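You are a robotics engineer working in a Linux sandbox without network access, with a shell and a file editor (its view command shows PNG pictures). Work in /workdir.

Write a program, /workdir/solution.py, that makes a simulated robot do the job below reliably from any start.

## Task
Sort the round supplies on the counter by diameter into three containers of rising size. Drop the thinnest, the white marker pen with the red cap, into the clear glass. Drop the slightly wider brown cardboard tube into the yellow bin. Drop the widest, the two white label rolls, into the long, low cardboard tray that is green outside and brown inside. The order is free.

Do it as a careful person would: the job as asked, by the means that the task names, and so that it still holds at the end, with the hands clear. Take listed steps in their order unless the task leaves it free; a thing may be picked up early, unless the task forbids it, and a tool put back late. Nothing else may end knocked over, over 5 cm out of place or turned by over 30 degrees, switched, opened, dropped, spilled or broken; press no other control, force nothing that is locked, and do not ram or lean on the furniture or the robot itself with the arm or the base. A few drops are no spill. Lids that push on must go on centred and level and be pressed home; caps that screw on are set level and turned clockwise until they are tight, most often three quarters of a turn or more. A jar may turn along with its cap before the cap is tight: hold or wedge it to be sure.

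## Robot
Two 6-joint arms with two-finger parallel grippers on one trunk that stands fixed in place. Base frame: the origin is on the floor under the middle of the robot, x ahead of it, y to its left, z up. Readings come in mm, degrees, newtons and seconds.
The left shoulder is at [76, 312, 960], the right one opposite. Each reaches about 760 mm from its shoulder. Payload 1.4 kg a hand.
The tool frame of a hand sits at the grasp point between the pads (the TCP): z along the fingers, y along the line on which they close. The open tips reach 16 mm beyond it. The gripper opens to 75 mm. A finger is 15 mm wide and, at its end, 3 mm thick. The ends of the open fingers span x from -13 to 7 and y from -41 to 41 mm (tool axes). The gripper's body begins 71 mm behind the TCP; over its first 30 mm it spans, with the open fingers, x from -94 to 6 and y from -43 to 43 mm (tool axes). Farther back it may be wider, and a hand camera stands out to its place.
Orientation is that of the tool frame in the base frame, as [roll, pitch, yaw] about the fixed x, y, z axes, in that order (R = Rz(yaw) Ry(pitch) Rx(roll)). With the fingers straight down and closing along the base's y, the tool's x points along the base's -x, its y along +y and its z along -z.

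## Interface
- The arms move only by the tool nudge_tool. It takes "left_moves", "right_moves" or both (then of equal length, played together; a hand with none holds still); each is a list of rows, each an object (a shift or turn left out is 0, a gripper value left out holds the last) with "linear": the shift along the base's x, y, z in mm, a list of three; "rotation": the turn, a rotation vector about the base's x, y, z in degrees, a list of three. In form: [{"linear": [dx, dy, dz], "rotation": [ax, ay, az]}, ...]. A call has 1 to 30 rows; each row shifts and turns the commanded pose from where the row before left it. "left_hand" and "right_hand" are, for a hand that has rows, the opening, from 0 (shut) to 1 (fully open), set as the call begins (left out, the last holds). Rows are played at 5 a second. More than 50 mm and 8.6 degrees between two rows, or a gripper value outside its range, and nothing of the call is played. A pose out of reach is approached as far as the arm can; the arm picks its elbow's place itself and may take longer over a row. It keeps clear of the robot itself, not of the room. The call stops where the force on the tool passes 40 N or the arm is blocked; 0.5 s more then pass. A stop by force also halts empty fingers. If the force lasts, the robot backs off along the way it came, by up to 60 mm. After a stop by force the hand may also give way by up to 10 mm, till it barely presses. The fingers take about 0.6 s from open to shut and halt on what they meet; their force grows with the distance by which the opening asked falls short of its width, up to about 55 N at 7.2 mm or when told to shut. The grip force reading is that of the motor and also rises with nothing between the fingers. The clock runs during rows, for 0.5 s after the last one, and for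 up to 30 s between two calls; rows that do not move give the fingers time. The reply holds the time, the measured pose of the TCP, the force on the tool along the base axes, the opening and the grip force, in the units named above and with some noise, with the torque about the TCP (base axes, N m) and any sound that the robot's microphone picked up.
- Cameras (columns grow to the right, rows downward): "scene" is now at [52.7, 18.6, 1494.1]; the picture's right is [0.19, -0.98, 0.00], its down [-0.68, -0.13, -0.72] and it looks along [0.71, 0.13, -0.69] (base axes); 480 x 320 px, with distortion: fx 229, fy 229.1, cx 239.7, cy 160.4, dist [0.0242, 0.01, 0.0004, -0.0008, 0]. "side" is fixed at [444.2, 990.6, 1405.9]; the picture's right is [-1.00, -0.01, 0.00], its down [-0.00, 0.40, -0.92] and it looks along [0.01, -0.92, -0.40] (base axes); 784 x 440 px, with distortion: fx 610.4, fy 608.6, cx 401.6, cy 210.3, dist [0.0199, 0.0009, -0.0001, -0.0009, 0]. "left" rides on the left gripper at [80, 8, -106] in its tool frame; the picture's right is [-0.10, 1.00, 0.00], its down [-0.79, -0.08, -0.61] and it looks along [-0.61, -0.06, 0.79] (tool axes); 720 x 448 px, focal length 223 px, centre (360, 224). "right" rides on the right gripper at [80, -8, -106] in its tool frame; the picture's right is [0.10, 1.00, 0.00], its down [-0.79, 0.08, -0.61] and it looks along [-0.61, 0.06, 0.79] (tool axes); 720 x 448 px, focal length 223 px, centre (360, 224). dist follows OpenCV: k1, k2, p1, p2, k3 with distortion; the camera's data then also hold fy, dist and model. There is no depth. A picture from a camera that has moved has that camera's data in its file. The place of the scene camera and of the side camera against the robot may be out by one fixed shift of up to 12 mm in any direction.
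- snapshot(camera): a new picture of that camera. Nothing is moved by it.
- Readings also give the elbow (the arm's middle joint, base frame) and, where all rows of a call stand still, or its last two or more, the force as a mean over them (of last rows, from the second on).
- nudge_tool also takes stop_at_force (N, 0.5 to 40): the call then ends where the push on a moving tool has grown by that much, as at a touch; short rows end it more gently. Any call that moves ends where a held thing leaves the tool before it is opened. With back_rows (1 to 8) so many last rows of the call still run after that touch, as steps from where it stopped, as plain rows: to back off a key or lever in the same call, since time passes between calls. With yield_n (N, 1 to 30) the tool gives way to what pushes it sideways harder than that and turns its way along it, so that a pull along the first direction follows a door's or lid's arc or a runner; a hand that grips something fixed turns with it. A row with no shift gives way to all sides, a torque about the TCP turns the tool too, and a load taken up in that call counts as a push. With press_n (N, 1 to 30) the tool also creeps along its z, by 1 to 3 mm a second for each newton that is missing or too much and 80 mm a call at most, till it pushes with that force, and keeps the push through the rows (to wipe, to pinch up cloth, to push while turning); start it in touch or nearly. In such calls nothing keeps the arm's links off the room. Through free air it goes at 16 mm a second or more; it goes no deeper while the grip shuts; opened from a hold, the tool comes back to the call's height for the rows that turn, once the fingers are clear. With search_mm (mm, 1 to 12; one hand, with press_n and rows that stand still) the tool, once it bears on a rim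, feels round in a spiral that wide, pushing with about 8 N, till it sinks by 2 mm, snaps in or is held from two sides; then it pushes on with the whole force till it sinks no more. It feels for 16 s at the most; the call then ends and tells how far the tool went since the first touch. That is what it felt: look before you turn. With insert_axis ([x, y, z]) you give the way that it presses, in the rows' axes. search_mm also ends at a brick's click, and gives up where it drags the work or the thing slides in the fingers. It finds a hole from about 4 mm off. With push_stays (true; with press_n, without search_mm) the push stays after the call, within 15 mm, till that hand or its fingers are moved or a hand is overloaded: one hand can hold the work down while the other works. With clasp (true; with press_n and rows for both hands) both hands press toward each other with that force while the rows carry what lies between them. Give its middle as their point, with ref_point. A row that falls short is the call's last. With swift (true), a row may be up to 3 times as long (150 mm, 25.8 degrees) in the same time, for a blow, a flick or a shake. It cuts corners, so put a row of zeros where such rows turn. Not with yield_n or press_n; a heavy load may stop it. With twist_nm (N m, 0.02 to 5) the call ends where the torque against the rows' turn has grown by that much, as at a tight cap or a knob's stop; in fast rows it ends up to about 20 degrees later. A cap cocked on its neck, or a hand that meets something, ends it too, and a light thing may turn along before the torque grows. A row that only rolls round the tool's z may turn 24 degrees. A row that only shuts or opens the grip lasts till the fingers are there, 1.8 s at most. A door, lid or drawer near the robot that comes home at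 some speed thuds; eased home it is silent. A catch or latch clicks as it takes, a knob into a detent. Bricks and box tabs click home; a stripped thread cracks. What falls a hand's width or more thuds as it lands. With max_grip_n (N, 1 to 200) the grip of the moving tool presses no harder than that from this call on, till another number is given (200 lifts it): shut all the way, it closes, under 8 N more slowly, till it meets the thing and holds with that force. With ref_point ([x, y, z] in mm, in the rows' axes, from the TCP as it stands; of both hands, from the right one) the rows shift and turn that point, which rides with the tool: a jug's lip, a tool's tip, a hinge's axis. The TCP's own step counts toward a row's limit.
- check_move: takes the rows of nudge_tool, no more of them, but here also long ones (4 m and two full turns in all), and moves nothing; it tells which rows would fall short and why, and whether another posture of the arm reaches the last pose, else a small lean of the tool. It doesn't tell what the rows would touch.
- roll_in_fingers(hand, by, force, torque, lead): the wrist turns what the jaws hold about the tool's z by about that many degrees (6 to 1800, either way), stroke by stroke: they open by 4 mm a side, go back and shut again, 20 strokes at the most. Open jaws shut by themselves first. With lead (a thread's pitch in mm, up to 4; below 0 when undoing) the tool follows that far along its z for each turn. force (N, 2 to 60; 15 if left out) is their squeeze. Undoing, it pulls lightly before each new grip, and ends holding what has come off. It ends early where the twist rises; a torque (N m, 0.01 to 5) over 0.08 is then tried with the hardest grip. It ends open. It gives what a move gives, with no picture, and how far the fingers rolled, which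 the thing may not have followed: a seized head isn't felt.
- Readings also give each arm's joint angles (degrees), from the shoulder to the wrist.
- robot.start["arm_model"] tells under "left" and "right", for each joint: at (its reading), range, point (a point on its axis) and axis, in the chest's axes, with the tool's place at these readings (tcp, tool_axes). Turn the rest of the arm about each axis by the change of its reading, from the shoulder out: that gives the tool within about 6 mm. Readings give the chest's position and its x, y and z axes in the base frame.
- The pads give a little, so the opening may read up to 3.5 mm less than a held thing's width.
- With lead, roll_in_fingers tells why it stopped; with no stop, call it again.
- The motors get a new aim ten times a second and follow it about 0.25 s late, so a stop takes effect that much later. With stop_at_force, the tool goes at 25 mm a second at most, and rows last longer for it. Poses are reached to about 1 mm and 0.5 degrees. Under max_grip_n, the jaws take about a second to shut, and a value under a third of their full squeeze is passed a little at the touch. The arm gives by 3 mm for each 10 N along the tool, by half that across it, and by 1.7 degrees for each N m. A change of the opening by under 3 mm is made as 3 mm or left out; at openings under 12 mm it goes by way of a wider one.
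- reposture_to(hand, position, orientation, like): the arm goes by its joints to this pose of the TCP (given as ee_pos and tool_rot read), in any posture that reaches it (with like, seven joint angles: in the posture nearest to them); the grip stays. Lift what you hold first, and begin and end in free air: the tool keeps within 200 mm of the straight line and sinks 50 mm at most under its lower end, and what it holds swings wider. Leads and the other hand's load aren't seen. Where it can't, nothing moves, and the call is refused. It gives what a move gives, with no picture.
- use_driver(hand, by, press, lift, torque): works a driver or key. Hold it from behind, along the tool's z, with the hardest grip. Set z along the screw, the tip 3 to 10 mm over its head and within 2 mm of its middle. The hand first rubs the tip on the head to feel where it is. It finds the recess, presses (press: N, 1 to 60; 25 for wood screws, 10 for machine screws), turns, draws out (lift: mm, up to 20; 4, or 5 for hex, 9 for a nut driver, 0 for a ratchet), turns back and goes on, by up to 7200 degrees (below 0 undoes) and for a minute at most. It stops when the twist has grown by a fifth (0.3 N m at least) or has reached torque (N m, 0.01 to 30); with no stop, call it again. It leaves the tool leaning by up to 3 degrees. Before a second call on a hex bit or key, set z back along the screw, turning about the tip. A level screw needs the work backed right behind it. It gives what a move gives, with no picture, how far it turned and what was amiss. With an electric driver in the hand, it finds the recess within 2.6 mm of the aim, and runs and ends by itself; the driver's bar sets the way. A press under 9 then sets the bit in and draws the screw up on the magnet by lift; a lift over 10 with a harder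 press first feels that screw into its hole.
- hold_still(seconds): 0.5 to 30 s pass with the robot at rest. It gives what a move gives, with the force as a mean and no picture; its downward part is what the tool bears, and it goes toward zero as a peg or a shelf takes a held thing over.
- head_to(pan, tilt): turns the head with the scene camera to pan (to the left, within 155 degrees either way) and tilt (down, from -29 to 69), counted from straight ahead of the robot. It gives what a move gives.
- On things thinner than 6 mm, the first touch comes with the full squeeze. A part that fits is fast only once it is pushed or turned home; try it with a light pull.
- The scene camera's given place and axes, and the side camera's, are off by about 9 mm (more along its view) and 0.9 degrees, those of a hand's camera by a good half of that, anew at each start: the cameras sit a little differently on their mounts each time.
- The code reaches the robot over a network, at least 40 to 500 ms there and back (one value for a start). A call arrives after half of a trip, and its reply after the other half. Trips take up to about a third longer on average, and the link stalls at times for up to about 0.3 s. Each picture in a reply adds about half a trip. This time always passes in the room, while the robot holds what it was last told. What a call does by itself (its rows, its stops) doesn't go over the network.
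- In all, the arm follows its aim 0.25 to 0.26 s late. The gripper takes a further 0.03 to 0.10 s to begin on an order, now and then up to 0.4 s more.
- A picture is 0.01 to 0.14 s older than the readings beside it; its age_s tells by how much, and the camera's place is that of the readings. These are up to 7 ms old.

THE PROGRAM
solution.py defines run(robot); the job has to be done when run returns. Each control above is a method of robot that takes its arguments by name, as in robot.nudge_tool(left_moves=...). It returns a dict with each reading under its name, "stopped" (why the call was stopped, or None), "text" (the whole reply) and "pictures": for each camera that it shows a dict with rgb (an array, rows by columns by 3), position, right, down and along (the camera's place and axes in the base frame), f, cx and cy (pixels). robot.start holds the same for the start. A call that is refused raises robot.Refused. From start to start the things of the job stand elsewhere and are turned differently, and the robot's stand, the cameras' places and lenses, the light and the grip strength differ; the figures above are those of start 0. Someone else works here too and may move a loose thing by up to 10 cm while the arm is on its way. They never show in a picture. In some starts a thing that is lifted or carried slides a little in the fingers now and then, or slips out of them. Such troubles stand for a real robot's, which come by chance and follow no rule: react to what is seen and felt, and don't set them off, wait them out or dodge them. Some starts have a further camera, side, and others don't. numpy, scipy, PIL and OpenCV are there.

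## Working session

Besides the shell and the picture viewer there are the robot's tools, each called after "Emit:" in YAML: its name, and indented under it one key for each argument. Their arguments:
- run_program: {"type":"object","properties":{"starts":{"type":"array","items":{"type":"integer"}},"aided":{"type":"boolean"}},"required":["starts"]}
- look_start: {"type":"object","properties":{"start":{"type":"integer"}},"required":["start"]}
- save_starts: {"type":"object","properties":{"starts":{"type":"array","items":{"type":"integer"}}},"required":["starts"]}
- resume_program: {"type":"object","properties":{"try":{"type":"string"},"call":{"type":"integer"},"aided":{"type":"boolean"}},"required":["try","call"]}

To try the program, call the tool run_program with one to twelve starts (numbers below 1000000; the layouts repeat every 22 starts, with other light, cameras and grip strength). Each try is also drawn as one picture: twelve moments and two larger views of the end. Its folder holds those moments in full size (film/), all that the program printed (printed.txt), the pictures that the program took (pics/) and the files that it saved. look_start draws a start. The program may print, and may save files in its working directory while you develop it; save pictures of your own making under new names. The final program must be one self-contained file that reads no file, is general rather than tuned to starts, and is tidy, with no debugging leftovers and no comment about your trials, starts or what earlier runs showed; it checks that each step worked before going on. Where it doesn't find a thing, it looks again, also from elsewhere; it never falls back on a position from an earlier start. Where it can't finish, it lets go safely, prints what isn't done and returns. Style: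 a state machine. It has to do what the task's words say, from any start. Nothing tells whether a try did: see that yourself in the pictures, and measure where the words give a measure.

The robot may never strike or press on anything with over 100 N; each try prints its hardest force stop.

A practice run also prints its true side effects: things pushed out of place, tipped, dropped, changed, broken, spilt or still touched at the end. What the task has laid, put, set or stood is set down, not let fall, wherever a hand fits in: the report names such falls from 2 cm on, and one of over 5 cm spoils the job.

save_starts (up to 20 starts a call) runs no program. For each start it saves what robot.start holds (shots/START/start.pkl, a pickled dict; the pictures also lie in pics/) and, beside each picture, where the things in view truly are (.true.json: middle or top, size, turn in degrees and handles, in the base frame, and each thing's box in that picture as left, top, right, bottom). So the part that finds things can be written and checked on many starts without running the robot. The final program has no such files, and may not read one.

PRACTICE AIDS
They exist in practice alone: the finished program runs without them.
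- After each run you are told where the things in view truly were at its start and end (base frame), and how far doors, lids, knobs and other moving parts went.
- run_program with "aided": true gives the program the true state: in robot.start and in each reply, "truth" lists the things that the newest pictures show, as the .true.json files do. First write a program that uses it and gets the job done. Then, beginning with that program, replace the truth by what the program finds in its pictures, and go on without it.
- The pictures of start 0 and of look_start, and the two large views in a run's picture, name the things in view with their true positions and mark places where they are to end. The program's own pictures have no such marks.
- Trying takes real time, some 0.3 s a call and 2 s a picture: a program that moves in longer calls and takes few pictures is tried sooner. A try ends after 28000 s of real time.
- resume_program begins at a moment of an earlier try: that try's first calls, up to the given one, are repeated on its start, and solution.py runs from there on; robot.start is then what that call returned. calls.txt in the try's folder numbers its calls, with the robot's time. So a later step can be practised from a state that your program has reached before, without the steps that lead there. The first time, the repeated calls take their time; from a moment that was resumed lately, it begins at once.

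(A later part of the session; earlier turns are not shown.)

```bash
cd /workdir; cat src/p2_plan.py src/p3_body.py
```

```text
# ---------------------------------------------------------------- planning

MIN_SLACK = 3.0
MIN_CLEARANCE = 4.0
MARKER_HOLD = 33.0


@dataclass
class Stroke:
    """A tool pose, and the straight way out of it, which is also the way in."""
    pos: np.ndarray
    rot: np.ndarray
    way_out: np.ndarray
    cost: float


def as_held(thing, pos, rot):
    """A supply in the tool frame, once the closing pads have centred it and squared it up."""
    load = thing.seen_from(pos, rot)
    return replace(load, centre=load.centre * [1, 0, 1], axis=unit(load.axis * [1, 0, 1]))


def half_height(kind, axis):
    """How far a supply with this axis reaches below its middle."""
    size, steep = SUPPLIES[kind], np.abs(axis[..., 2])
    return size.length / 2 * steep + size.radius * np.sqrt(np.maximum(1 - steep ** 2, 0))


class Planner:
    """Finds grasps, places and paths that one arm can reach without touching the given obstacles."""

    def __init__(self, arm, obstacles):
        self.arm, self.obstacles = arm, obstacles

    def check(self, pos, rot, gap, load=None):
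        """Joint slack, clearance from the obstacles and the robot's height over the counter, for many poses."""
        posture, slack = self.arm.solve(pos, rot)
        centres, radii = self.arm.hand_balls(gap)
        link_centres, link_radii = self.arm.link_balls(posture)
        own = len(link_radii) + len(radii)
        if load is not None:
            centres, radii = (np.concatenate(pair) for pair in zip((centres, radii), load_balls(load)))
        centres = np.concatenate([link_centres, pos[:, None] + centres @ rot.transpose(0, 2, 1)], 1)
        radii = np.broadcast_to(np.concatenate([link_radii, radii]), centres.shape[:2])
        low = centres[..., 2] - radii - COUNTER
        near = low < 140
        room = np.full(low.shape, 50.0)
        if self.obstacles:
            points = centres[near]
            room[near] = np.min([obstacle.distance(points) for obstacle in self.obstacles], 0) - radii[near]
        return slack, room.min(1), low[:, :own].min(1)

    def strain(self, pos, rot, gap, load):
        """A cost for being near limits and obstacles; infinite where a pose is ruled out."""
        slack, clearance, height = self.check(pos, rot, gap, load)
        cost = np.maximum(12 - slack, 0) * 0.15 + np.maximum(20 - clearance, 0) ** 2 * 0.02
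        return np.where((slack > MIN_SLACK) & (clearance > MIN_CLEARANCE) & (height > 1.0), cost, np.inf)

    def best_stroke(self, pos, rot, cost, ways_out, gap, load=None):
        """The cheapest of the candidate poses that can be entered along one of its ways out, or None."""
        reachable = np.flatnonzero(np.isfinite(cost) & (self.arm.solve(pos, rot)[1] > MIN_SLACK))
        total = cost[reachable] + self.strain(pos[reachable], rot[reachable], gap, load)
        ranked = np.argsort(total)[:np.isfinite(total).sum()]
        best = None
        for batch in np.split(ranked, range(20, min(len(ranked), 400), 20)):
            if not len(batch) or len(batch) > 20 or (best and best.cost <= total[batch[0]]):
                break
            index = reachable[batch]
            samples = pos[index, None, None] + ways_out[index, :, None] * np.linspace(0, 1, 8)[:, None]
            turned = np.broadcast_to(rot[index, None, None], samples.shape + (3,))
            along = self.strain(samples.reshape(-1, 3), turned.reshape(-1, 3, 3), gap, load)
            along = along.reshape(samples.shape[:-1]).max(-1) + 0.1 * np.arange(ways_out.shape[1]) + cost[index, None]
            i, way = np.unravel_index(np.argmin(along), along.shape)
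            if along[i, way] < (best.cost if best else np.inf):
                best = Stroke(pos[index[i]], rot[index[i]], ways_out[index[i], way], along[i, way])
        return best

    @staticmethod
    def ways_out(rot, rise):
        """Ways up by rise that stay in the plane of the fingers, from upright to leaning back."""
        back = unit(np.cross(UP, rot[..., 1]))
        up = np.cross(rot[..., 1], back)
        return (up[:, None] + back[:, None] * np.array([0, 0.3, 0.6, 0.9])[:, None]) * np.reshape(rise, (-1, 1, 1))

    def azimuth(self, point):
        return np.arctan2(point[1] - self.arm.base[1], point[0] - self.arm.base[0])

    def grasp(self, thing, tilt, shift):
        """The best grasp with this tilt; a lying thing is held shift beyond its middle."""
        size, outward = SUPPLIES[thing.kind], self.azimuth(thing.centre)
        if thing.upright:
            swing = np.radians(np.arange(-90, 91, 7.5))
            rot = tool_frame(outward + swing, tilt)
            pos = np.tile(thing.centre + UP * (size.length / 2 - 10 - size.radius / 3), (len(rot), 1))
            cost = 0.5 * np.abs(swing)
        else:
            flip, lean, skew = grid([0, np.pi], np.radians([0, -7, 7, -14, 14]), np.radians([0, -12, 12, -24, 24]))
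            along = np.arctan2(thing.axis[1], thing.axis[0]) + flip
            rot = turn(heading(along + skew) * lean[:, None]) @ tool_frame(along + skew, tilt)
            pos = thing.centre + heading(along) * shift
            tips = np.array([[x, y * (size.gap / 2 + 3), FINGERTIP] for x in (-6, 7) for y in (-1, 1)])
            short = COUNTER + 2.0 - pos[:, 2] - (rot[:, 2] @ tips.T).min(1)
            pos = pos + rot[..., 2] * (np.maximum(short, 0) / rot[:, 2, 2])[:, None]
            cost = 12 * np.abs(lean) + 14 * np.abs(skew) + 0.2 * np.abs(wrap(along - outward))
        return self.best_stroke(pos, rot, cost, self.ways_out(rot, 70.0), size.gap)

    def place(self, load, container):
        """The best tool pose that holds the load (given in the tool frame) just over the container's floor."""
        candidates = self.into_glass if container.kind == "glass" else self.into_box
        return self.best_stroke(*candidates(load, container), SUPPLIES[load.kind].gap, load)

    @staticmethod
    def into_glass(load, glass):
        size, box = SUPPLIES[load.kind], CONTAINERS[glass.kind]
        lean, toward, spin, drop = grid(np.radians([0, 6, 12, 18, 24]), np.radians(np.arange(0, 360, 45)),
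                                        np.radians(np.arange(0, 360, 10)), [5, 10, 16, 24, 34])
        down = heading(toward) * np.sin(lean)[:, None] - UP * np.cos(lean)[:, None]
        long_end = load.axis * np.sign(load.axis @ load.centre)
        rot = turn(down * spin[:, None]) @ turn(unit(np.cross(long_end, down)) * np.arccos(down @ long_end)[:, None])
        low = box.floor + drop + size.radius * np.sin(lean)
        depth = (box.back - low) / np.cos(lean)
        centre = glass.centre + UP * ((low + box.back) / 2)[:, None] + down * ((depth - size.length) / 2)[:, None]
        cost = np.where((lean > 0) | (toward == 0), 5.0 * lean + 0.1 * drop + 0.2 * np.maximum(drop - 16, 0), np.inf)
        return centre - rot @ load.centre, rot, cost, (-down * (depth + 25)[:, None])[:, None]

    def into_box(self, load, container):
        size, box = SUPPLIES[load.kind], CONTAINERS[container.kind]
        reach_x, reach_y = box.half_x - size.radius - 20, box.half_y - size.radius - 25
        slope = np.arctan2(load.axis[0], load.axis[2])
        tilt = np.radians([0, -6, 6, -14, 14, 25])[:, None] + (slope + np.pi / 2 * np.arange(-2, 3))
        tilt = tilt[(tilt > -0.3) & (tilt < 1.15)]
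        x, y, swing, tilt, drop = grid(np.linspace(-reach_x, reach_x, 3 + 4 * (reach_x > 40)),
                                       np.linspace(-reach_y, reach_y, 7), np.radians([-30, -15, 0, 15, 30]),
                                       tilt, [2, 9, 16])
        rot = tool_frame(self.azimuth(container.centre) + swing, tilt)
        axis = rot @ load.axis
        centre = (container.centre + np.outer(x, container.axis) + np.outer(y, np.cross(UP, container.axis))
                  + UP * (box.floor + drop + half_height(load.kind, axis))[:, None])
        askew = np.abs(wrap(4 * np.arccos(np.clip(axis[:, 2], -1, 1)))) / 4
        spread = (size.count - 1) * box.half_y * 0.44
        cost = (np.hypot(x, np.abs(y) - spread) * 0.015 + 0.5 * np.abs(swing) + 0.13 * drop + 0.4 * size.radius * askew)
        return centre - rot @ load.centre, rot, cost, self.ways_out(rot, box.back + 18 - box.floor - drop)

    def job(self, thing, container, loaded):
        """The grasp that is cheapest together with the place it allows: (cost, grasp, tilt, shift), or None."""
        shifts = (MARKER_HOLD, -MARKER_HOLD) if thing.kind == "marker" else (0.0,)
        options = []
        for tilt, shift in zip(*grid(np.radians(np.arange(20 if thing.upright else -40, 61, 5)), shifts)):
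            grasp = self.grasp(thing, tilt, shift)
            place = grasp and loaded.place(as_held(thing, grasp.pos, grasp.rot), container)
            if place:
                cost = grasp.cost + place.cost + 0.3 * angle_between(grasp.rot, place.rot) + 1.5 * (shift < 0)
                options.append((cost, grasp, tilt, shift, place))
        return min(options, key=lambda option: option[0], default=None)

    def path(self, start, goal, gap, load=None):
        """Poses from start to goal, by the joints and arched over what is in the way, or None."""
        ends = self.arm.solve(*(np.array(pair) for pair in zip(start, goal)))[0]
        s = np.linspace(0, 1, 41)[:, None]
        direct = ends[0] + (ends[1] - ends[0]) * s
        arch = np.minimum(np.sin(np.pi * s) * 1.5, 1)
        high = self.arm.solve(self.arm.base + [420, 0, COUNTER + 260], tool_frame(0.0, np.radians(50)))[0]
        raised = (high - direct) * [0, 1, 1, 1, 0, 0]
        best, best_room = None, 0.0
        for lift, blend in ((0, 0), (20, 0), (40, 0), (70, 0), (0, 0.3), (20, 0.3), (0, 0.6), (0, 1.0)):
            pos, rot = self.arm.pose(direct + raised * arch * blend)
            pos = pos + UP * lift * arch
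            slack, clearance, height = self.check(pos, rot, gap, load)
            if load is not None:
                height = np.minimum(height, (pos + rot @ load.centre)[:, 2] - half_height(load.kind, rot @ load.axis) - COUNTER)
            room = np.minimum(clearance, height)
            if slack.min() < min(1.0, slack[0], slack[-1]) - 0.1:
                continue
            if room.min() >= min(16.0, room[0] - 1, room[-1] - 1):
                return pos, rot
            if room.min() > best_room:
                best, best_room = (pos, rot), room.min()
        return best


# ---------------------------------------------------------------- moving

ROW_SHIFT = 36.0
ROW_TURN = np.radians(6.5)
STILL = {"linear": [0.0, 0.0, 0.0], "rotation": [0.0, 0.0, 0.0]}


class Body:
    """Plays paths on the robot and keeps its latest readings."""

    def __init__(self, robot):
        self.robot, self.readings = robot, robot.start
        chest = np.array(robot.start["chest position"], float)
        self.arms = {hand: Arm(hand, robot.start["arm_model"][hand], chest) for hand in HANDS}
        self.aim = {hand: self.pose(hand) for hand in HANDS}

    def pose(self, hand):
        rot = Rotation.from_euler("xyz", self.readings[f"{hand}_tool_rot"], degrees=True).as_matrix()
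        return np.array(self.readings[f"{hand}_ee_pos"], float), rot

    def gap(self, hand):
        return float(self.readings[f"{hand}_finger_gap"])

    def picture(self, camera):
        return self.robot.snapshot(camera=camera)["pictures"][camera]

    def follow(self, paths, pace=1.0, **options):
        """Moves each hand through its poses with a soft start and stop; true if nothing stopped the move."""
        tracks = {}
        for hand, (pos, rot) in paths.items():
            pos, rot = (np.concatenate([[now], later[1:]]) for now, later in zip(self.aim[hand], (pos, rot)))
            self.aim[hand] = pos[-1], rot[-1]
            effort = np.maximum(np.linalg.norm(np.diff(pos, axis=0), axis=1) / ROW_SHIFT,
                                angle_between(rot[1:], rot[:-1]) / ROW_TURN)
            tracks[hand] = pos, rot, np.concatenate([[0], np.cumsum(effort / pace + 1e-6)])
        count = int(np.ceil(max(track[2][-1] for track in tracks.values()))) + 2
        speed = np.minimum(np.minimum(np.arange(count), np.arange(count)[::-1]) + 1, 3)
        progress = np.concatenate([[0], np.cumsum(speed)]) / speed.sum()
        rows = {}
        for hand, (pos, rot, effort) in tracks.items():
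            at = np.minimum(progress * effort[-1], effort[-1])
            shifts = np.diff([np.interp(at, effort, pos[:, i]) for i in range(3)], axis=1).T
            frames = Slerp(effort, Rotation.from_matrix(rot))(at)
            turns = (frames[1:] * frames[:-1].inv()).as_rotvec(degrees=True)
            rows[f"{hand}_moves"] = [{"linear": s.tolist(), "rotation": t.tolist()}
                                     for s, t in zip(shifts, turns)] + [STILL] * 2
        for first in range(0, count + 2, 30):
            self.readings = self.robot.nudge_tool(**{name: r[first:first + 30] for name, r in rows.items()}, **options)
            if self.readings["stopped"]:
                print(f"A move was stopped: {self.readings['stopped']}")
                self.aim.update({hand: self.pose(hand) for hand in paths})
                return False
        return True

    def straight(self, hand, pos, rot, pace=0.6, **options):
        now = self.pose(hand)
        return self.follow({hand: (np.array([now[0], pos]), np.array([now[1], rot]))}, pace, **options)

    def settle(self, hand, pos, rot, within=1.5):
        """Takes out what joint friction has left between the hand and this pose."""
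        for _ in range(3):
            now, aim = self.pose(hand), self.aim[hand]
            if np.linalg.norm(pos - now[0]) < within and angle_between(rot, now[1]) < 0.012 * within:
                break
            if not self.straight(hand, aim[0] + 0.8 * (pos - now[0]), rot @ now[1].T @ aim[1]):
                return False
        return True

    def grip(self, hand, gap, **options):
        """Sets the opening and waits for the fingers."""
        self.readings = self.robot.nudge_tool(
            **{f"{hand}_moves": [STILL] * 2, f"{hand}_hand": float(np.clip(gap / FULL_GAP, 0, 1))}, **options)
```

```bash
cd /workdir; cat src/x_aided.py src/x_truth.py src/x3.py; cat data.py dev.py
```

```text
import json
NAMES={'marker pen':'marker','spent label core':'tube','label roll':'roll','water glass':'glass','returns bin':'bin','lip balm tray':'tray'}
def things_from(truth):
    out=[]
    for t in truth:
        k=NAMES.get(t['name'])
        if not k or 'centre' not in t: continue
        c=np.array(t['centre']); yaw=np.radians(t['yaw'])
        if k in CONTAINERS:
            c=c*[1,1,0]+[0,0,860]; ax=heading(yaw+np.pi/2)
        elif k=='marker': ax=heading(yaw) if t['tilt']<20 or t['foot_top_z'][1]<890 else UP.copy()
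        else: ax=UP.copy() if t['tilt']<45 else heading(yaw)
        if not any(o.kind==k and np.linalg.norm(o.centre-c)<3 for o in out): out.append(Thing(k,c,ax))
    return out
def run(robot):
    B=Body(robot); rad=np.radians; LOG=[]
    def look(cams,tag,hand=None):
        T=[]
        for c in cams:
            r=robot.snapshot(camera=c); T+=r['truth']
            LOG.append(dict(cam=c,tag=tag,hand=hand,truth=[t for t in r['truth'] if t['name'] in NAMES],pos=r['pictures'][c]['position'].tolist(),
                poses={h:[x.tolist() for x in B.pose(h)] for h in HANDS},gaps={h:B.gap(h) for h in HANDS}))
        json.dump(LOG,open('log.json','w'))
        return things_from(T)
    def show(tag,hand,kind=None):
        r=B.readings; p,R=B.pose(hand)
        t=[t for t in LOG[-1]['truth'] if NAMES[t['name']]==kind and 'centre' in t]
        t=min(t,key=lambda t:np.linalg.norm(t['centre']-p)) if t else None
        print(f"{r['time']:.1f} {tag} {hand} p={p} gap={B.gap(hand)} gf={r[hand+'_grip_force']} F={r[hand+'_wrist_force']}",
              (t['centre'],t['yaw'],t['tilt'],t['foot_top_z'],(R.T@(t['centre']-p)).round(1).tolist()) if t else '')
    B.follow({h:(np.array([B.pose(h)[0],B.pose(h)[0]*[1,1,0]+[0,0,985]]),np.array([B.pose(h)[1],tool_frame(0,rad(10))])) for h in HANDS},0.6)
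    OUT={'left':(np.array([400,260,1045.]),tool_frame(0,rad(20))),'right':(np.array([400,-200,1045.]),tool_frame(0,rad(20)))}
    PARK={'left':(np.array([360,430,1060.]),tool_frame(rad(10),rad(25))),'right':(np.array([360,-430,1060.]),tool_frame(rad(-10),rad(25)))}
    W=[]
    def travel(targets,load=None):
        paths={h:Planner(B.arms[h],[w for w in W if w is not skip]).path(B.pose(h),t,B.gap(h),load) for h,t in targets.items()}
        return B.follow(paths)
    skip=None
    robot.head_to(pan=0,tilt=48)
    for it in range(8):
        skip=None
        travel(OUT)
        W=look(['left','right','scene'],'survey')
        C={w.kind:w for w in W if w.kind in CONTAINERS}
        todo=[w for k in SUPPLIES for w in W if w.kind==k and C[SUPPLIES[k].home].inset(w.centre)<0]
        if not todo: break
        th=todo[0]; k=th.kind; size=SUPPLIES[k]; cont=C[size.home]; skip=th
        res=[]
        for h in HANDS:
            P=Planner(B.arms[h],[w for w in W if w is not th]); j=P.job(th,cont,P)
            if j: res.append((j[0],h,j,P))
        if not res: print('no plan',th); break
        _,h,(c,g,tilt,shift,pl),P=min(res,key=lambda r:r[0])
        o=[x for x in HANDS if x!=h][0]
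        print('JOB',k,h,np.degrees(tilt),shift,th.centre)
        B.grip(h,size.gap)
        travel({h:(g.pos+g.way_out,g.rot),o:PARK[o]})
        def same(V): 
            v=[w for w in V if w.kind==k and np.linalg.norm(w.centre-th.centre)<3]
            return bool(v)
        V=look([h],'hover',h); show('hover',h,k)
        if not same(V):
            print('MOVED at hover'); continue
        B.straight(h,g.pos+g.way_out*0.4,g.rot)
        V=look([h],'near',h); show('near',h,k)
        if not same(V):
            print('MOVED at near'); B.straight(h,g.pos+g.way_out,g.rot); continue
        B.straight(h,g.pos,g.rot,stop_at_force=6)
        V=look([h],'at',h); show('at',h,k); print('   err',(B.pose(h)[0]-g.pos).round(1),np.degrees(angle_between(B.pose(h)[1],g.rot)).round(1))
        B.grip(h,0,max_grip_n=size.squeeze)
        V=look([h],'gripped',h); show('gripped',h,k)
        load=as_held(th,g.pos,g.rot)
        ok=B.straight(h,g.pos+g.way_out,g.rot)
        V=look([h],'lifted',h); show('lifted',h,k)
        if ok and B.gap(h)>size.radius:
            ok=travel({h:(pl.pos+pl.way_out,pl.rot)},load)
            V=look([h,'scene',o],'over',h); show('over',h,k)
            c2=[w for w in V if w.kind==cont.kind]
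            if c2 and np.linalg.norm(c2[0].centre-cont.centre)>3:
                print('CONTAINER MOVED',cont.centre,c2[0].centre)
                P.obstacles=[w for w in P.obstacles if w is not cont]+[c2[0]]
                pl=P.place(load,c2[0]); B.straight(h,pl.pos+pl.way_out,pl.rot)
        if ok and B.gap(h)>size.radius:
            ok=B.straight(h,pl.pos,pl.rot,stop_at_force=5)
            V=look([h],'down',h); show('down',h,k)
            B.grip(h,size.gap); print('   sound',[l for l in B.readings['text'].split('\n') if 'sound' in l or 'heard' in l])
            V=look([h],'released',h); show('released',h,k)
            B.straight(h,pl.pos+pl.way_out,pl.rot)
            V=look([h],'out',h); show('out',h,k)
        else:
            print('LOST',[l for l in B.readings['text'].split('\n') if not l.startswith(('left_','right_','chest','head'))])
            B.grip(h,size.gap)
        B.grip(h,75)
    travel(PARK); look(['scene'],'end')
import json
NAMES={'marker pen':'marker','spent label core':'tube','label roll':'roll','water glass':'glass','returns bin':'bin','lip balm tray':'tray'}
def things_from(truth):
    out=[]
    for t in truth:
        k=NAMES.get(t['name'])
        if not k or 'centre' not in t: continue
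        c=np.array(t['centre']); yaw=np.radians(t['yaw'])
        if k in CONTAINERS:
            c=c*[1,1,0]+[0,0,860]; ax=heading(yaw+np.pi/2)
        elif k=='marker': ax=heading(yaw) if t['tilt']<20 or t['foot_top_z'][1]<890 else UP.copy()
        else: ax=UP.copy() if t['tilt']<45 else heading(yaw)
        if not any(o.kind==k and np.linalg.norm(o.centre-c)<3 for o in out): out.append(Thing(k,c,ax))
    return out
def run(robot):
    B=Body(robot); rad=np.radians; LOG=[]
    np.set_printoptions(suppress=True,precision=1)
    def look(cams,tag):
        T=[]
        for c in cams:
            r=robot.snapshot(camera=c); T+=r['truth']
            LOG.append(dict(cam=c,tag=tag,truth=[t for t in r['truth']],pos=r['pictures'][c]['position'].tolist(),
                poses={h:[x.tolist() for x in B.pose(h)] for h in HANDS},gaps={h:B.gap(h) for h in HANDS}))
        json.dump(LOG,open('log.json','w'))
        return things_from(T)
    def show(tag,hand,kind=None):
        r=B.readings; p,R=B.pose(hand)
        t=[t for t in LOG[-1]['truth'] if NAMES.get(t['name'])==kind and 'centre' in t]
        t=min(t,key=lambda t:np.linalg.norm(t['centre']-p)) if t else None
        print(f"{r['time']:.0f} {tag} gap={B.gap(hand)} F={r[hand+'_wrist_force']}",
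              (t['centre'],t['tilt'],(R.T@(t['centre']-p)).round(0).tolist()) if t else '',file=OUT,flush=True)
    OUT=open('out.txt','w')
    B.follow({h:(np.array([B.pose(h)[0],B.pose(h)[0]*[1,1,0]+[0,0,985]]),np.array([B.pose(h)[1],tool_frame(0,rad(10))])) for h in HANDS},0.6)
    W=[]
    def travel(targets,load=None):
        return B.follow({h:Planner(B.arms[h],W).path(B.pose(h),t,B.gap(h),load) for h,t in targets.items()})
    for i,(x,y,z,t) in enumerate(((400,220,1045,20),(500,200,1090,32))):
        travel({h:(np.array([x,y*B.arms[h].side,z*1.0]),tool_frame(0,rad(t))) for h in HANDS})
        V=look(HANDS,f'V{i+1}')
        W=[w for w in W if not any(v.kind==w.kind and np.linalg.norm(v.centre-w.centre)<105 for v in V)]+V
    th=[w for w in W if w.kind=='marker'][0]; cont=[w for w in W if w.kind=='glass'][0]; W.remove(th); h='left'; k='marker'
    for attempt in range(2):
        P=Planner(B.arms[h],W); c,g,tilt,shift,pl=P.job(th,cont,P)
        print('JOB',np.degrees(tilt),shift,th.centre,file=OUT)
        B.grip(h,42)
        travel({h:(g.pos+g.way_out,g.rot),'right':(np.array([360,-430,1060.]),tool_frame(rad(-10),rad(25)))})
        V=look([h],'hover'); show('hover',h,k)
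        m=[w for w in V if w.kind==k]
        if not m or np.linalg.norm(m[0].centre-th.centre)<3: break
        th=m[0]
    B.straight(h,g.pos+g.way_out*0.35,g.rot); B.settle(h,g.pos+g.way_out*0.35,g.rot)
    look([h],'near'); show('near',h,k)
    B.straight(h,B.aim[h][0]-g.way_out*0.35,B.aim[h][1],0.3,stop_at_force=15); B.settle(h,g.pos,g.rot)
    look([h],'at'); show('at',h,k)
    B.grip(h,0,max_grip_n=25); show('gripped',h,k)
    load=as_held(th,g.pos,g.rot)
    B.straight(h,g.pos+g.way_out,g.rot)
    look([h],'lifted'); show('lifted',h,k)
    if B.gap(h)<8: return
    travel({h:(pl.pos+pl.way_out,pl.rot)},load)
    V=look([h,'scene'],'over'); show('over',h,k); show('over',h,'glass')
    c2=[w for w in V if w.kind=='glass']
    if c2 and np.linalg.norm(c2[0].centre-cont.centre)>3: print('glass moved',file=OUT); return
    B.straight(h,pl.pos+pl.way_out*0.5,pl.rot,0.4)
    look([h],'half'); show('half',h,k)
    B.straight(h,pl.pos,pl.rot,0.4); B.settle(h,pl.pos,pl.rot)
    look([h],'down'); show('down',h,k)
    B.grip(h,42)
    B.straight(h,pl.pos+pl.way_out*0.6,pl.rot)
    look([h],'out'); show('out',h,k)
    travel({h:(np.array([400,220,1085.]),tool_frame(0,rad(28)))})
    look([h],'end'); show('end',h,k)
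"""calibrated views of logged runs (dev only)"""
from dev import *
import lib as L
from lib import *
def rdpose(S,h): return np.array(S[h+'_ee_pos']),Rotation.from_euler('xyz',S[h+'_tool_rot'],degrees=True).as_matrix()
def toolview(p,rd,mount=0,gap=None,tint=1.0): return View(p,rd[1].T@(p['position']-rd[0])+mount,rd[1].T@np.stack([p['right'],p['down'],p['along']],1),gap,tint)
def load_run(run,tags=None):
    s=int(run.split('start')[1]); LK=looks(run)
    S=pickle.load(open(f'shots/{s}/start.pkl','rb'))
    out=[]
    for h in HANDS:
        arm=Arm(h,S['arm_model'][h],np.array(S['chest position'])); mine=[l for l in LK if l['cam']==h]
        rds=[tuple(map(np.array,l['poses'][h])) for l in mine]
        cf=f'{run}/calib_{h}.pkl'
        if not os.path.exists(cf):
            r=[rdpose(S,h)]+rds[:2]; vs=[toolview(S['pictures'][h],r[0])]+[toolview(loadpic(l['file']),q) for l,q in zip(mine[:2],rds)]
            mount=mount_error(vs[:2],75.)
            for v in vs: v.origin=v.origin+mount; v.hidden=v.gripper_pixels(75)
            pickle.dump((mount,wrist_offset(arm,vs,r)),open(cf,'wb'))
        mount,off=pickle.load(open(cf,'rb')); arm.calibrate(off,(arm.model_base+[340,0,885],tool_frame(0,0)))
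        tint=np.mean([white_of(loadpic(l['file'])['rgb']) for l in mine[:2]],0); tint/=tint.mean()
        for l,rd in zip(mine,rds):
            if tags and l['tag'] not in tags: continue
            v=toolview(loadpic(l['file']),rd,mount,l['gaps'][h],tint)
            l['tool']=arm.true_pose(*rd); l['tview']=v; l['view']=v.moved(*l['tool']); l['off']=np.degrees(off[3:]); l['mount']=mount; l['run']=run
            l['things']=things_from(l['truth'],L); out.append(l)
    return out
def draw(im,v,look,centre,axis,col=(255,0,255),k=1,o=(0,0)):
    F=look.frames(unit(v.origin-centre)[None],axis[None]); P,sh=look.outline((F[0]@(v.origin-centre))[None],1)
    P=P[0] if P.ndim==4 else P
    for (a,b),s in zip(v.project(centre+P@F[0]),sh[0]):
        if s and a.real>-500 and b.real>-500:
            m=(a+b)/2; cv2.circle(im,(int(((m.real+.5-o[0])*k-.5)*16),int(((m.imag+.5-o[1])*k-.5)*16)),12,col,-1,cv2.LINE_AA,4)
def load_shot(s):
    S=pickle.load(open(f'shots/{s}/start.pkl','rb')); out=[]; T=start_truth(s,L)
    for h in HANDS:
        arm=Arm(h,S['arm_model'][h],np.array(S['chest position'])); rd=rdpose(S,h); v=toolview(S['pictures'][h],rd); cf=f'shots/{s}/calib_{h}.pkl'
        if not os.path.exists(cf):
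            w=toolview(S['pictures'][h],rd); mount=mount_error([w],75.); w.origin=w.origin+mount; w.hidden=w.gripper_pixels(75)
            pickle.dump((mount,wrist_offset(arm,[w],[rd])),open(cf,'wb'))
        mount,off=pickle.load(open(cf,'rb')); arm.calibrate(off,(arm.model_base+[340,0,885],tool_frame(0,0)))
        t=white_of(v.rgb); v=toolview(S['pictures'][h],rd,mount,75,t/t.mean()); tool=arm.true_pose(*rd)
        out.append(dict(cam=h,tag='start',tool=tool,tview=v,view=v.moved(*tool),off=np.degrees(off[3:]),mount=mount,things=T,run=f'shot{s}',file=f'shots/{s}/pics/000_{h}'))
    return out
SHOTS=[s for s in range(40) if s%22 not in(3,13,21)]
import json,cv2,numpy as np
def loadpic(path):
    p=json.load(open(path+'.json'))
    for k in('position','right','down','along'): p[k]=np.array(p[k])
    p['rgb']=cv2.imread(path+'.png')[...,::-1].copy()
    return p
def proj(p,P):
    d=np.asarray(P,float)-p['position']; z=d@p['along']; x=d@p['right']/z; y=d@p['down']/z
    if 'dist' in p:
        k1,k2,p1,p2,k3=p['dist']; r2=x*x+y*y; g=1+r2*(k1+r2*(k2+r2*k3))
        x,y=x*g+2*p1*x*y+p2*(r2+2*x*x),y*g+p1*(r2+2*y*y)+2*p2*x*y
    return np.stack([p['f']*x+p['cx'],p.get('fy',p['f'])*y+p['cy']],-1),z
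import glob,pickle,os
NAMES={'marker pen':'marker','spent label core':'tube','label roll':'roll','water glass':'glass','returns bin':'bin','lip balm tray':'tray'}
def things_from(truth,L):
    out=[]
    for t in truth:
        k=NAMES.get(t['name'])
        if not k or 'centre' not in t: continue
        c=np.array(t['centre']); yaw=np.radians(t['yaw'])
        if k in L.CONTAINERS:
            c=c*[1,1,0]+[0,0,860]; ax=L.heading(yaw+np.pi/2) if k!='glass' else L.UP.copy()
        elif k=='marker': ax=L.heading(yaw)
        else: ax=L.UP.copy()
        if not any(o.kind==k and np.linalg.norm(o.centre-c)<3 for o in out): out.append(L.Thing(k,c,ax))
    return out
def start_truth(n,L):
    T=[]
    for f in glob.glob(f'shots/{n}/pics/*.true.json'): T+=json.load(open(f))['things']
    return things_from(T,L)
LAYOUTS=[n for n in range(22) if n not in(3,13,21)]
def looks(run):
    """log entries of a run with their picture paths"""
    L=json.load(open(run+'/log.json'))
    fs=[f[:-4] for f in sorted(glob.glob(run+'/pics/*.png')) if not os.path.basename(f).startswith('000_')]
    for l,f in zip(L,fs):
        assert f.endswith(l['cam']),(f,l['cam'])
        l['file']=f
    return L[:len(fs)]
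```

```bash
cd /workdir; ls runs; ls runs/009_start1 runs/009_start1/pics; cat runs/009_start1/calls.txt | cut -c1-200 | head -40; cat runs/009_start1/out.txt; cat runs/009_start1/pics/*_left.json | head -c 1500; cat t_find.py; cat mont.py
```

```text
003_start0
004_start0
005_start0
006_start0
007_start0
007_start4
008_start4
009_start1
009_start2
009_start4
009_start5
009_start6
009_start7
runs/009_start1:
calib_left.pkl
calib_right.pkl
calls.txt
film
film.png
log.json
out.txt
pics
printed.txt
solution.py

runs/009_start1/pics:
000_left.json
000_left.png
000_right.json
000_right.png
000_scene.json
000_scene.png
000_side.json
000_side.png
004_left.json
004_left.png
005_right.json
005_right.png
007_left.json
007_left.png
008_right.json
008_right.png
012_left.json
012_left.png
016_left.json
016_left.png
020_left.json
020_left.png
023_left.json
023_left.png
026_left.json
026_left.png
027_scene.json
027_scene.png
029_left.json
029_left.png
033_left.json
033_left.png
036_left.json
036_left.png
039_left.json
039_left.png
1 2.4 s nudge_tool
2 5.8 s nudge_tool
3 5.8 s snapshot
4 6.0 s snapshot
5 8.2 s nudge_tool
6 8.3 s snapshot
7 8.4 s snapshot
8 10.9 s nudge_tool
9 15.5 s nudge_tool
10 15.6 s snapshot
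11 17.6 s nudge_tool
12 19.2 s nudge_tool
13 19.3 s snapshot
14 21.8 s nudge_tool
15 23.4 s nudge_tool
16 23.5 s snapshot
17 25.7 s nudge_tool
18 28.1 s nudge_tool
19 28.2 s snapshot
20 33.4 s nudge_tool
21 33.5 s snapshot
22 33.6 s snapshot
23 35.9 s nudge_tool
24 35.9 s snapshot
25 38.2 s nudge_tool
26 39.7 s nudge_tool
27 39.8 s snapshot
28 41.1 s nudge_tool
29 43.0 s nudge_tool
30 43.1 s snapshot
31 46.1 s nudge_tool
32 46.2 s snapshot
JOB -25.0 33.0 [507. 261. 869.]
16 hover gap=42.0 F=[0.2, 0.6, 0.5] ([507.0, 261.0, 869.0], 0, [-58.0, 1.0, 66.0])
19 near gap=42.0 F=[-1.3, -1.2, 0.2] ([507.0, 261.0, 869.0], 0, [-1.0, 0.0, 38.0])
23 at gap=42.0 F=[-2.9, -2.6, 0.8] ([507.0, 261.0, 869.0], 0, [29.0, 0.0, 26.0])
26 gripped gap=19.5 F=[-1.6, -0.8, 1.2] ([507.0, 261.0, 869.0], 0, [29.0, -1.0, 26.0])
28 lifted gap=19.5 F=[-0.5, 0.2, -2.6] ([500.0, 202.0, 928.0], 1, [28.0, 3.0, 25.0])
33 over gap=19.5 F=[4.9, -2.0, 1.0] ([650.0, 259.0, 1042.0], 88, [25.0, 2.0, 20.0])
33 over gap=19.5 F=[4.9, -2.0, 1.0] ([652.0, 257.0, 906.0], 0, [145.0, 1.0, 82.0])
36 half gap=19.5 F=[4.5, -0.2, 1.1] ([648.0, 258.0, 997.0], 88, [25.0, 1.0, 19.0])
40 down gap=19.5 F=[0.2, -0.2, 1.4] ([649.0, 258.0, 957.0], 90, [24.0, 1.0, 18.0])
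43 out gap=42.6 F=[0.8, 1.6, -2.3] ([649.0, 261.0, 940.0], 90, [82.0, 4.0, 46.0])
46 end gap=42.6 F=[-0.6, 0.9, -2.4] ([649.0, 261.0, 940.0], 90, [-154.0, 40.0, 239.0])
{"position": [249.4, 539.0, 994.0], "right": [0.0933, 0.9955, 0.0167], "down": [0.786, -0.0839, 0.6124], "along": [0.6111, -0.044, -0.7904], "f": 223.2, "cx": 360.0, "cy": 224.0, "age_s": 0.018}{"position": [289.4, 229.0, 1116.0], "right": [0.0969, 0.9949, 0.0307], "down": [0.5444, -0.0788, 0.8352], "along": [0.8333, -0.0642, -0.5492], "f": 223.2, "cx": 360.0, "cy": 224.0, "age_s": 0.022}{"position": [372.8, 208.1, 1140.7], "right": [0.078, 0.9961, 0.043], "down": [0.3435, -0.0674, 0.9367], "along": [0.9359, -0.0584, -0.3473], "f": 223.2, "cx": 360.0, "cy": 224.0, "age_s": 0.047}{"position": [495.6, 206.7, 1083.3], "right": [-0.9899, 0.1306, -0.0545], "down": [0.1145, 0.9655, 0.2339], "along": [0.0831, 0.2253, -0.9708], "f": 223.2, "cx": 360.0, "cy": 224.0, "age_s": 0.045}{"position": [499.5, 248.7, 1035.1], "right": [-0.9918, 0.1219, -0.0397], "down": [0.11, 0.9681, 0.2253], "along": [0.0658, 0.219, -0.9735], "f": 223.2, "cx": 360.0, "cy": 224.0, "age_s": 0.037}{"position": [500.5, 271.3, 1011.0], "right": [-0.992, 0.1198, -0.0387], "down": [0.1085, 0.9695, 0.2197], "along": [0.0638, 0.2137, -0.9748], "f": 223.2, "cx": 360.0, "cy": 224.0, "age_s": 0.038}{"position": [499.9, 210.3, 1069.9], "right": [-0.9917, 0.1276, -0.0179], "down": [0.1206, 0.9682, 0.2191], "along": [0.0453, 0.2152, -0.9756], "f": 223.2, "cx": 360.0, "cy": 224.0, "age_s": 0.028}{"position": [511.7, 264.3, 1048.5], "right": [0.0402, 0.9958, 0.0824], "down": [-0.1967, -0.0731, 0.9778], "along": [0.9797, -0.0from data import *
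import time,sys
np.set_printoptions(suppress=True,precision=1,linewidth=200,sign=' ')
R={};T={}
for s in (1,2,4,5,6,7):
    for l in load_run(f'runs/009_start{s}',['V1','V2']):
        v=l['view']
        for kind,lying in (('tube',0),('tube',1),('roll',0),('roll',1),('marker',1),('glass',0),('bin',0),('tray',0)):
            t0=time.time(); F=search(v,kind,lying); T.setdefault((kind,lying),[]).append(time.time()-t0)
            tr=[t for t in l['things'] if t.kind==kind and (kind=='marker' or not lying)]
            isT=lambda f,t:np.linalg.norm(f.centre-t.centre)<15 and (abs(f.axis@t.axis)>0.97 if kind=='marker' else f.axis@t.axis>0.97)
            for t in tr:
                g=[f for f in F if isT(f,t)]; hid=LOOKS[kind].match(v,t.centre[None],t.axis[None],0)[1][0]
                if g: f=max(g,key=lambda f:f.score); R.setdefault((kind,lying,'T'),[]).append((f.score,*f.parts,np.linalg.norm(f.centre-t.centre)/100))
                elif hid<0.4: print('miss',s,l['cam'],l['tag'],kind,t.centre,round(hid,2),settle_on_counter(v,t).score)
            for f in F:
                if not any(isT(f,t) for t in tr): R.setdefault((kind,lying,'F'),[]).append((f.score,*f.parts,min([np.linalg.norm(f.centre-t.centre) for t in l['things'] if t.kind==kind]+[999])/100))
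for k,r in sorted(R.items()):
    r=np.array(sorted(r,reverse=k[2]=='F'))*100; print(k,len(r),'t=%.2f'%np.mean(T[k[:2]]),'med',np.median(r,0).astype(int),'worst',' '.join(str(x.astype(int)) for x in r[:5]))
import sys,cv2,numpy as np,os
def mont(ims,cols):
    h=max(i.shape[0] for i in ims); w=max(i.shape[1] for i in ims)
    rows=(len(ims)+cols-1)//cols
    M=np.zeros((h*rows,w*cols,3),np.uint8)
    for k,i in enumerate(ims):
        M[k//cols*h:k//cols*h+i.shape[0],k%cols*w:k%cols*w+i.shape[1]]=i
    return M
if __name__=='__main__':
    ns=[n for n in range(22) if os.path.exists(f'shots/{n}/start.pkl')]
    ims=[]
    for n in ns:
        i=cv2.imread(f'shots/{n}/pics/000_scene.png'); cv2.putText(i,str(n),(5,20),0,0.7,(0,0,255),2); ims.append(i)
    cv2.imwrite('v/m1.png',mont(ims[:9],3)); cv2.imwrite('v/m2.png',mont(ims[9:],3))
```

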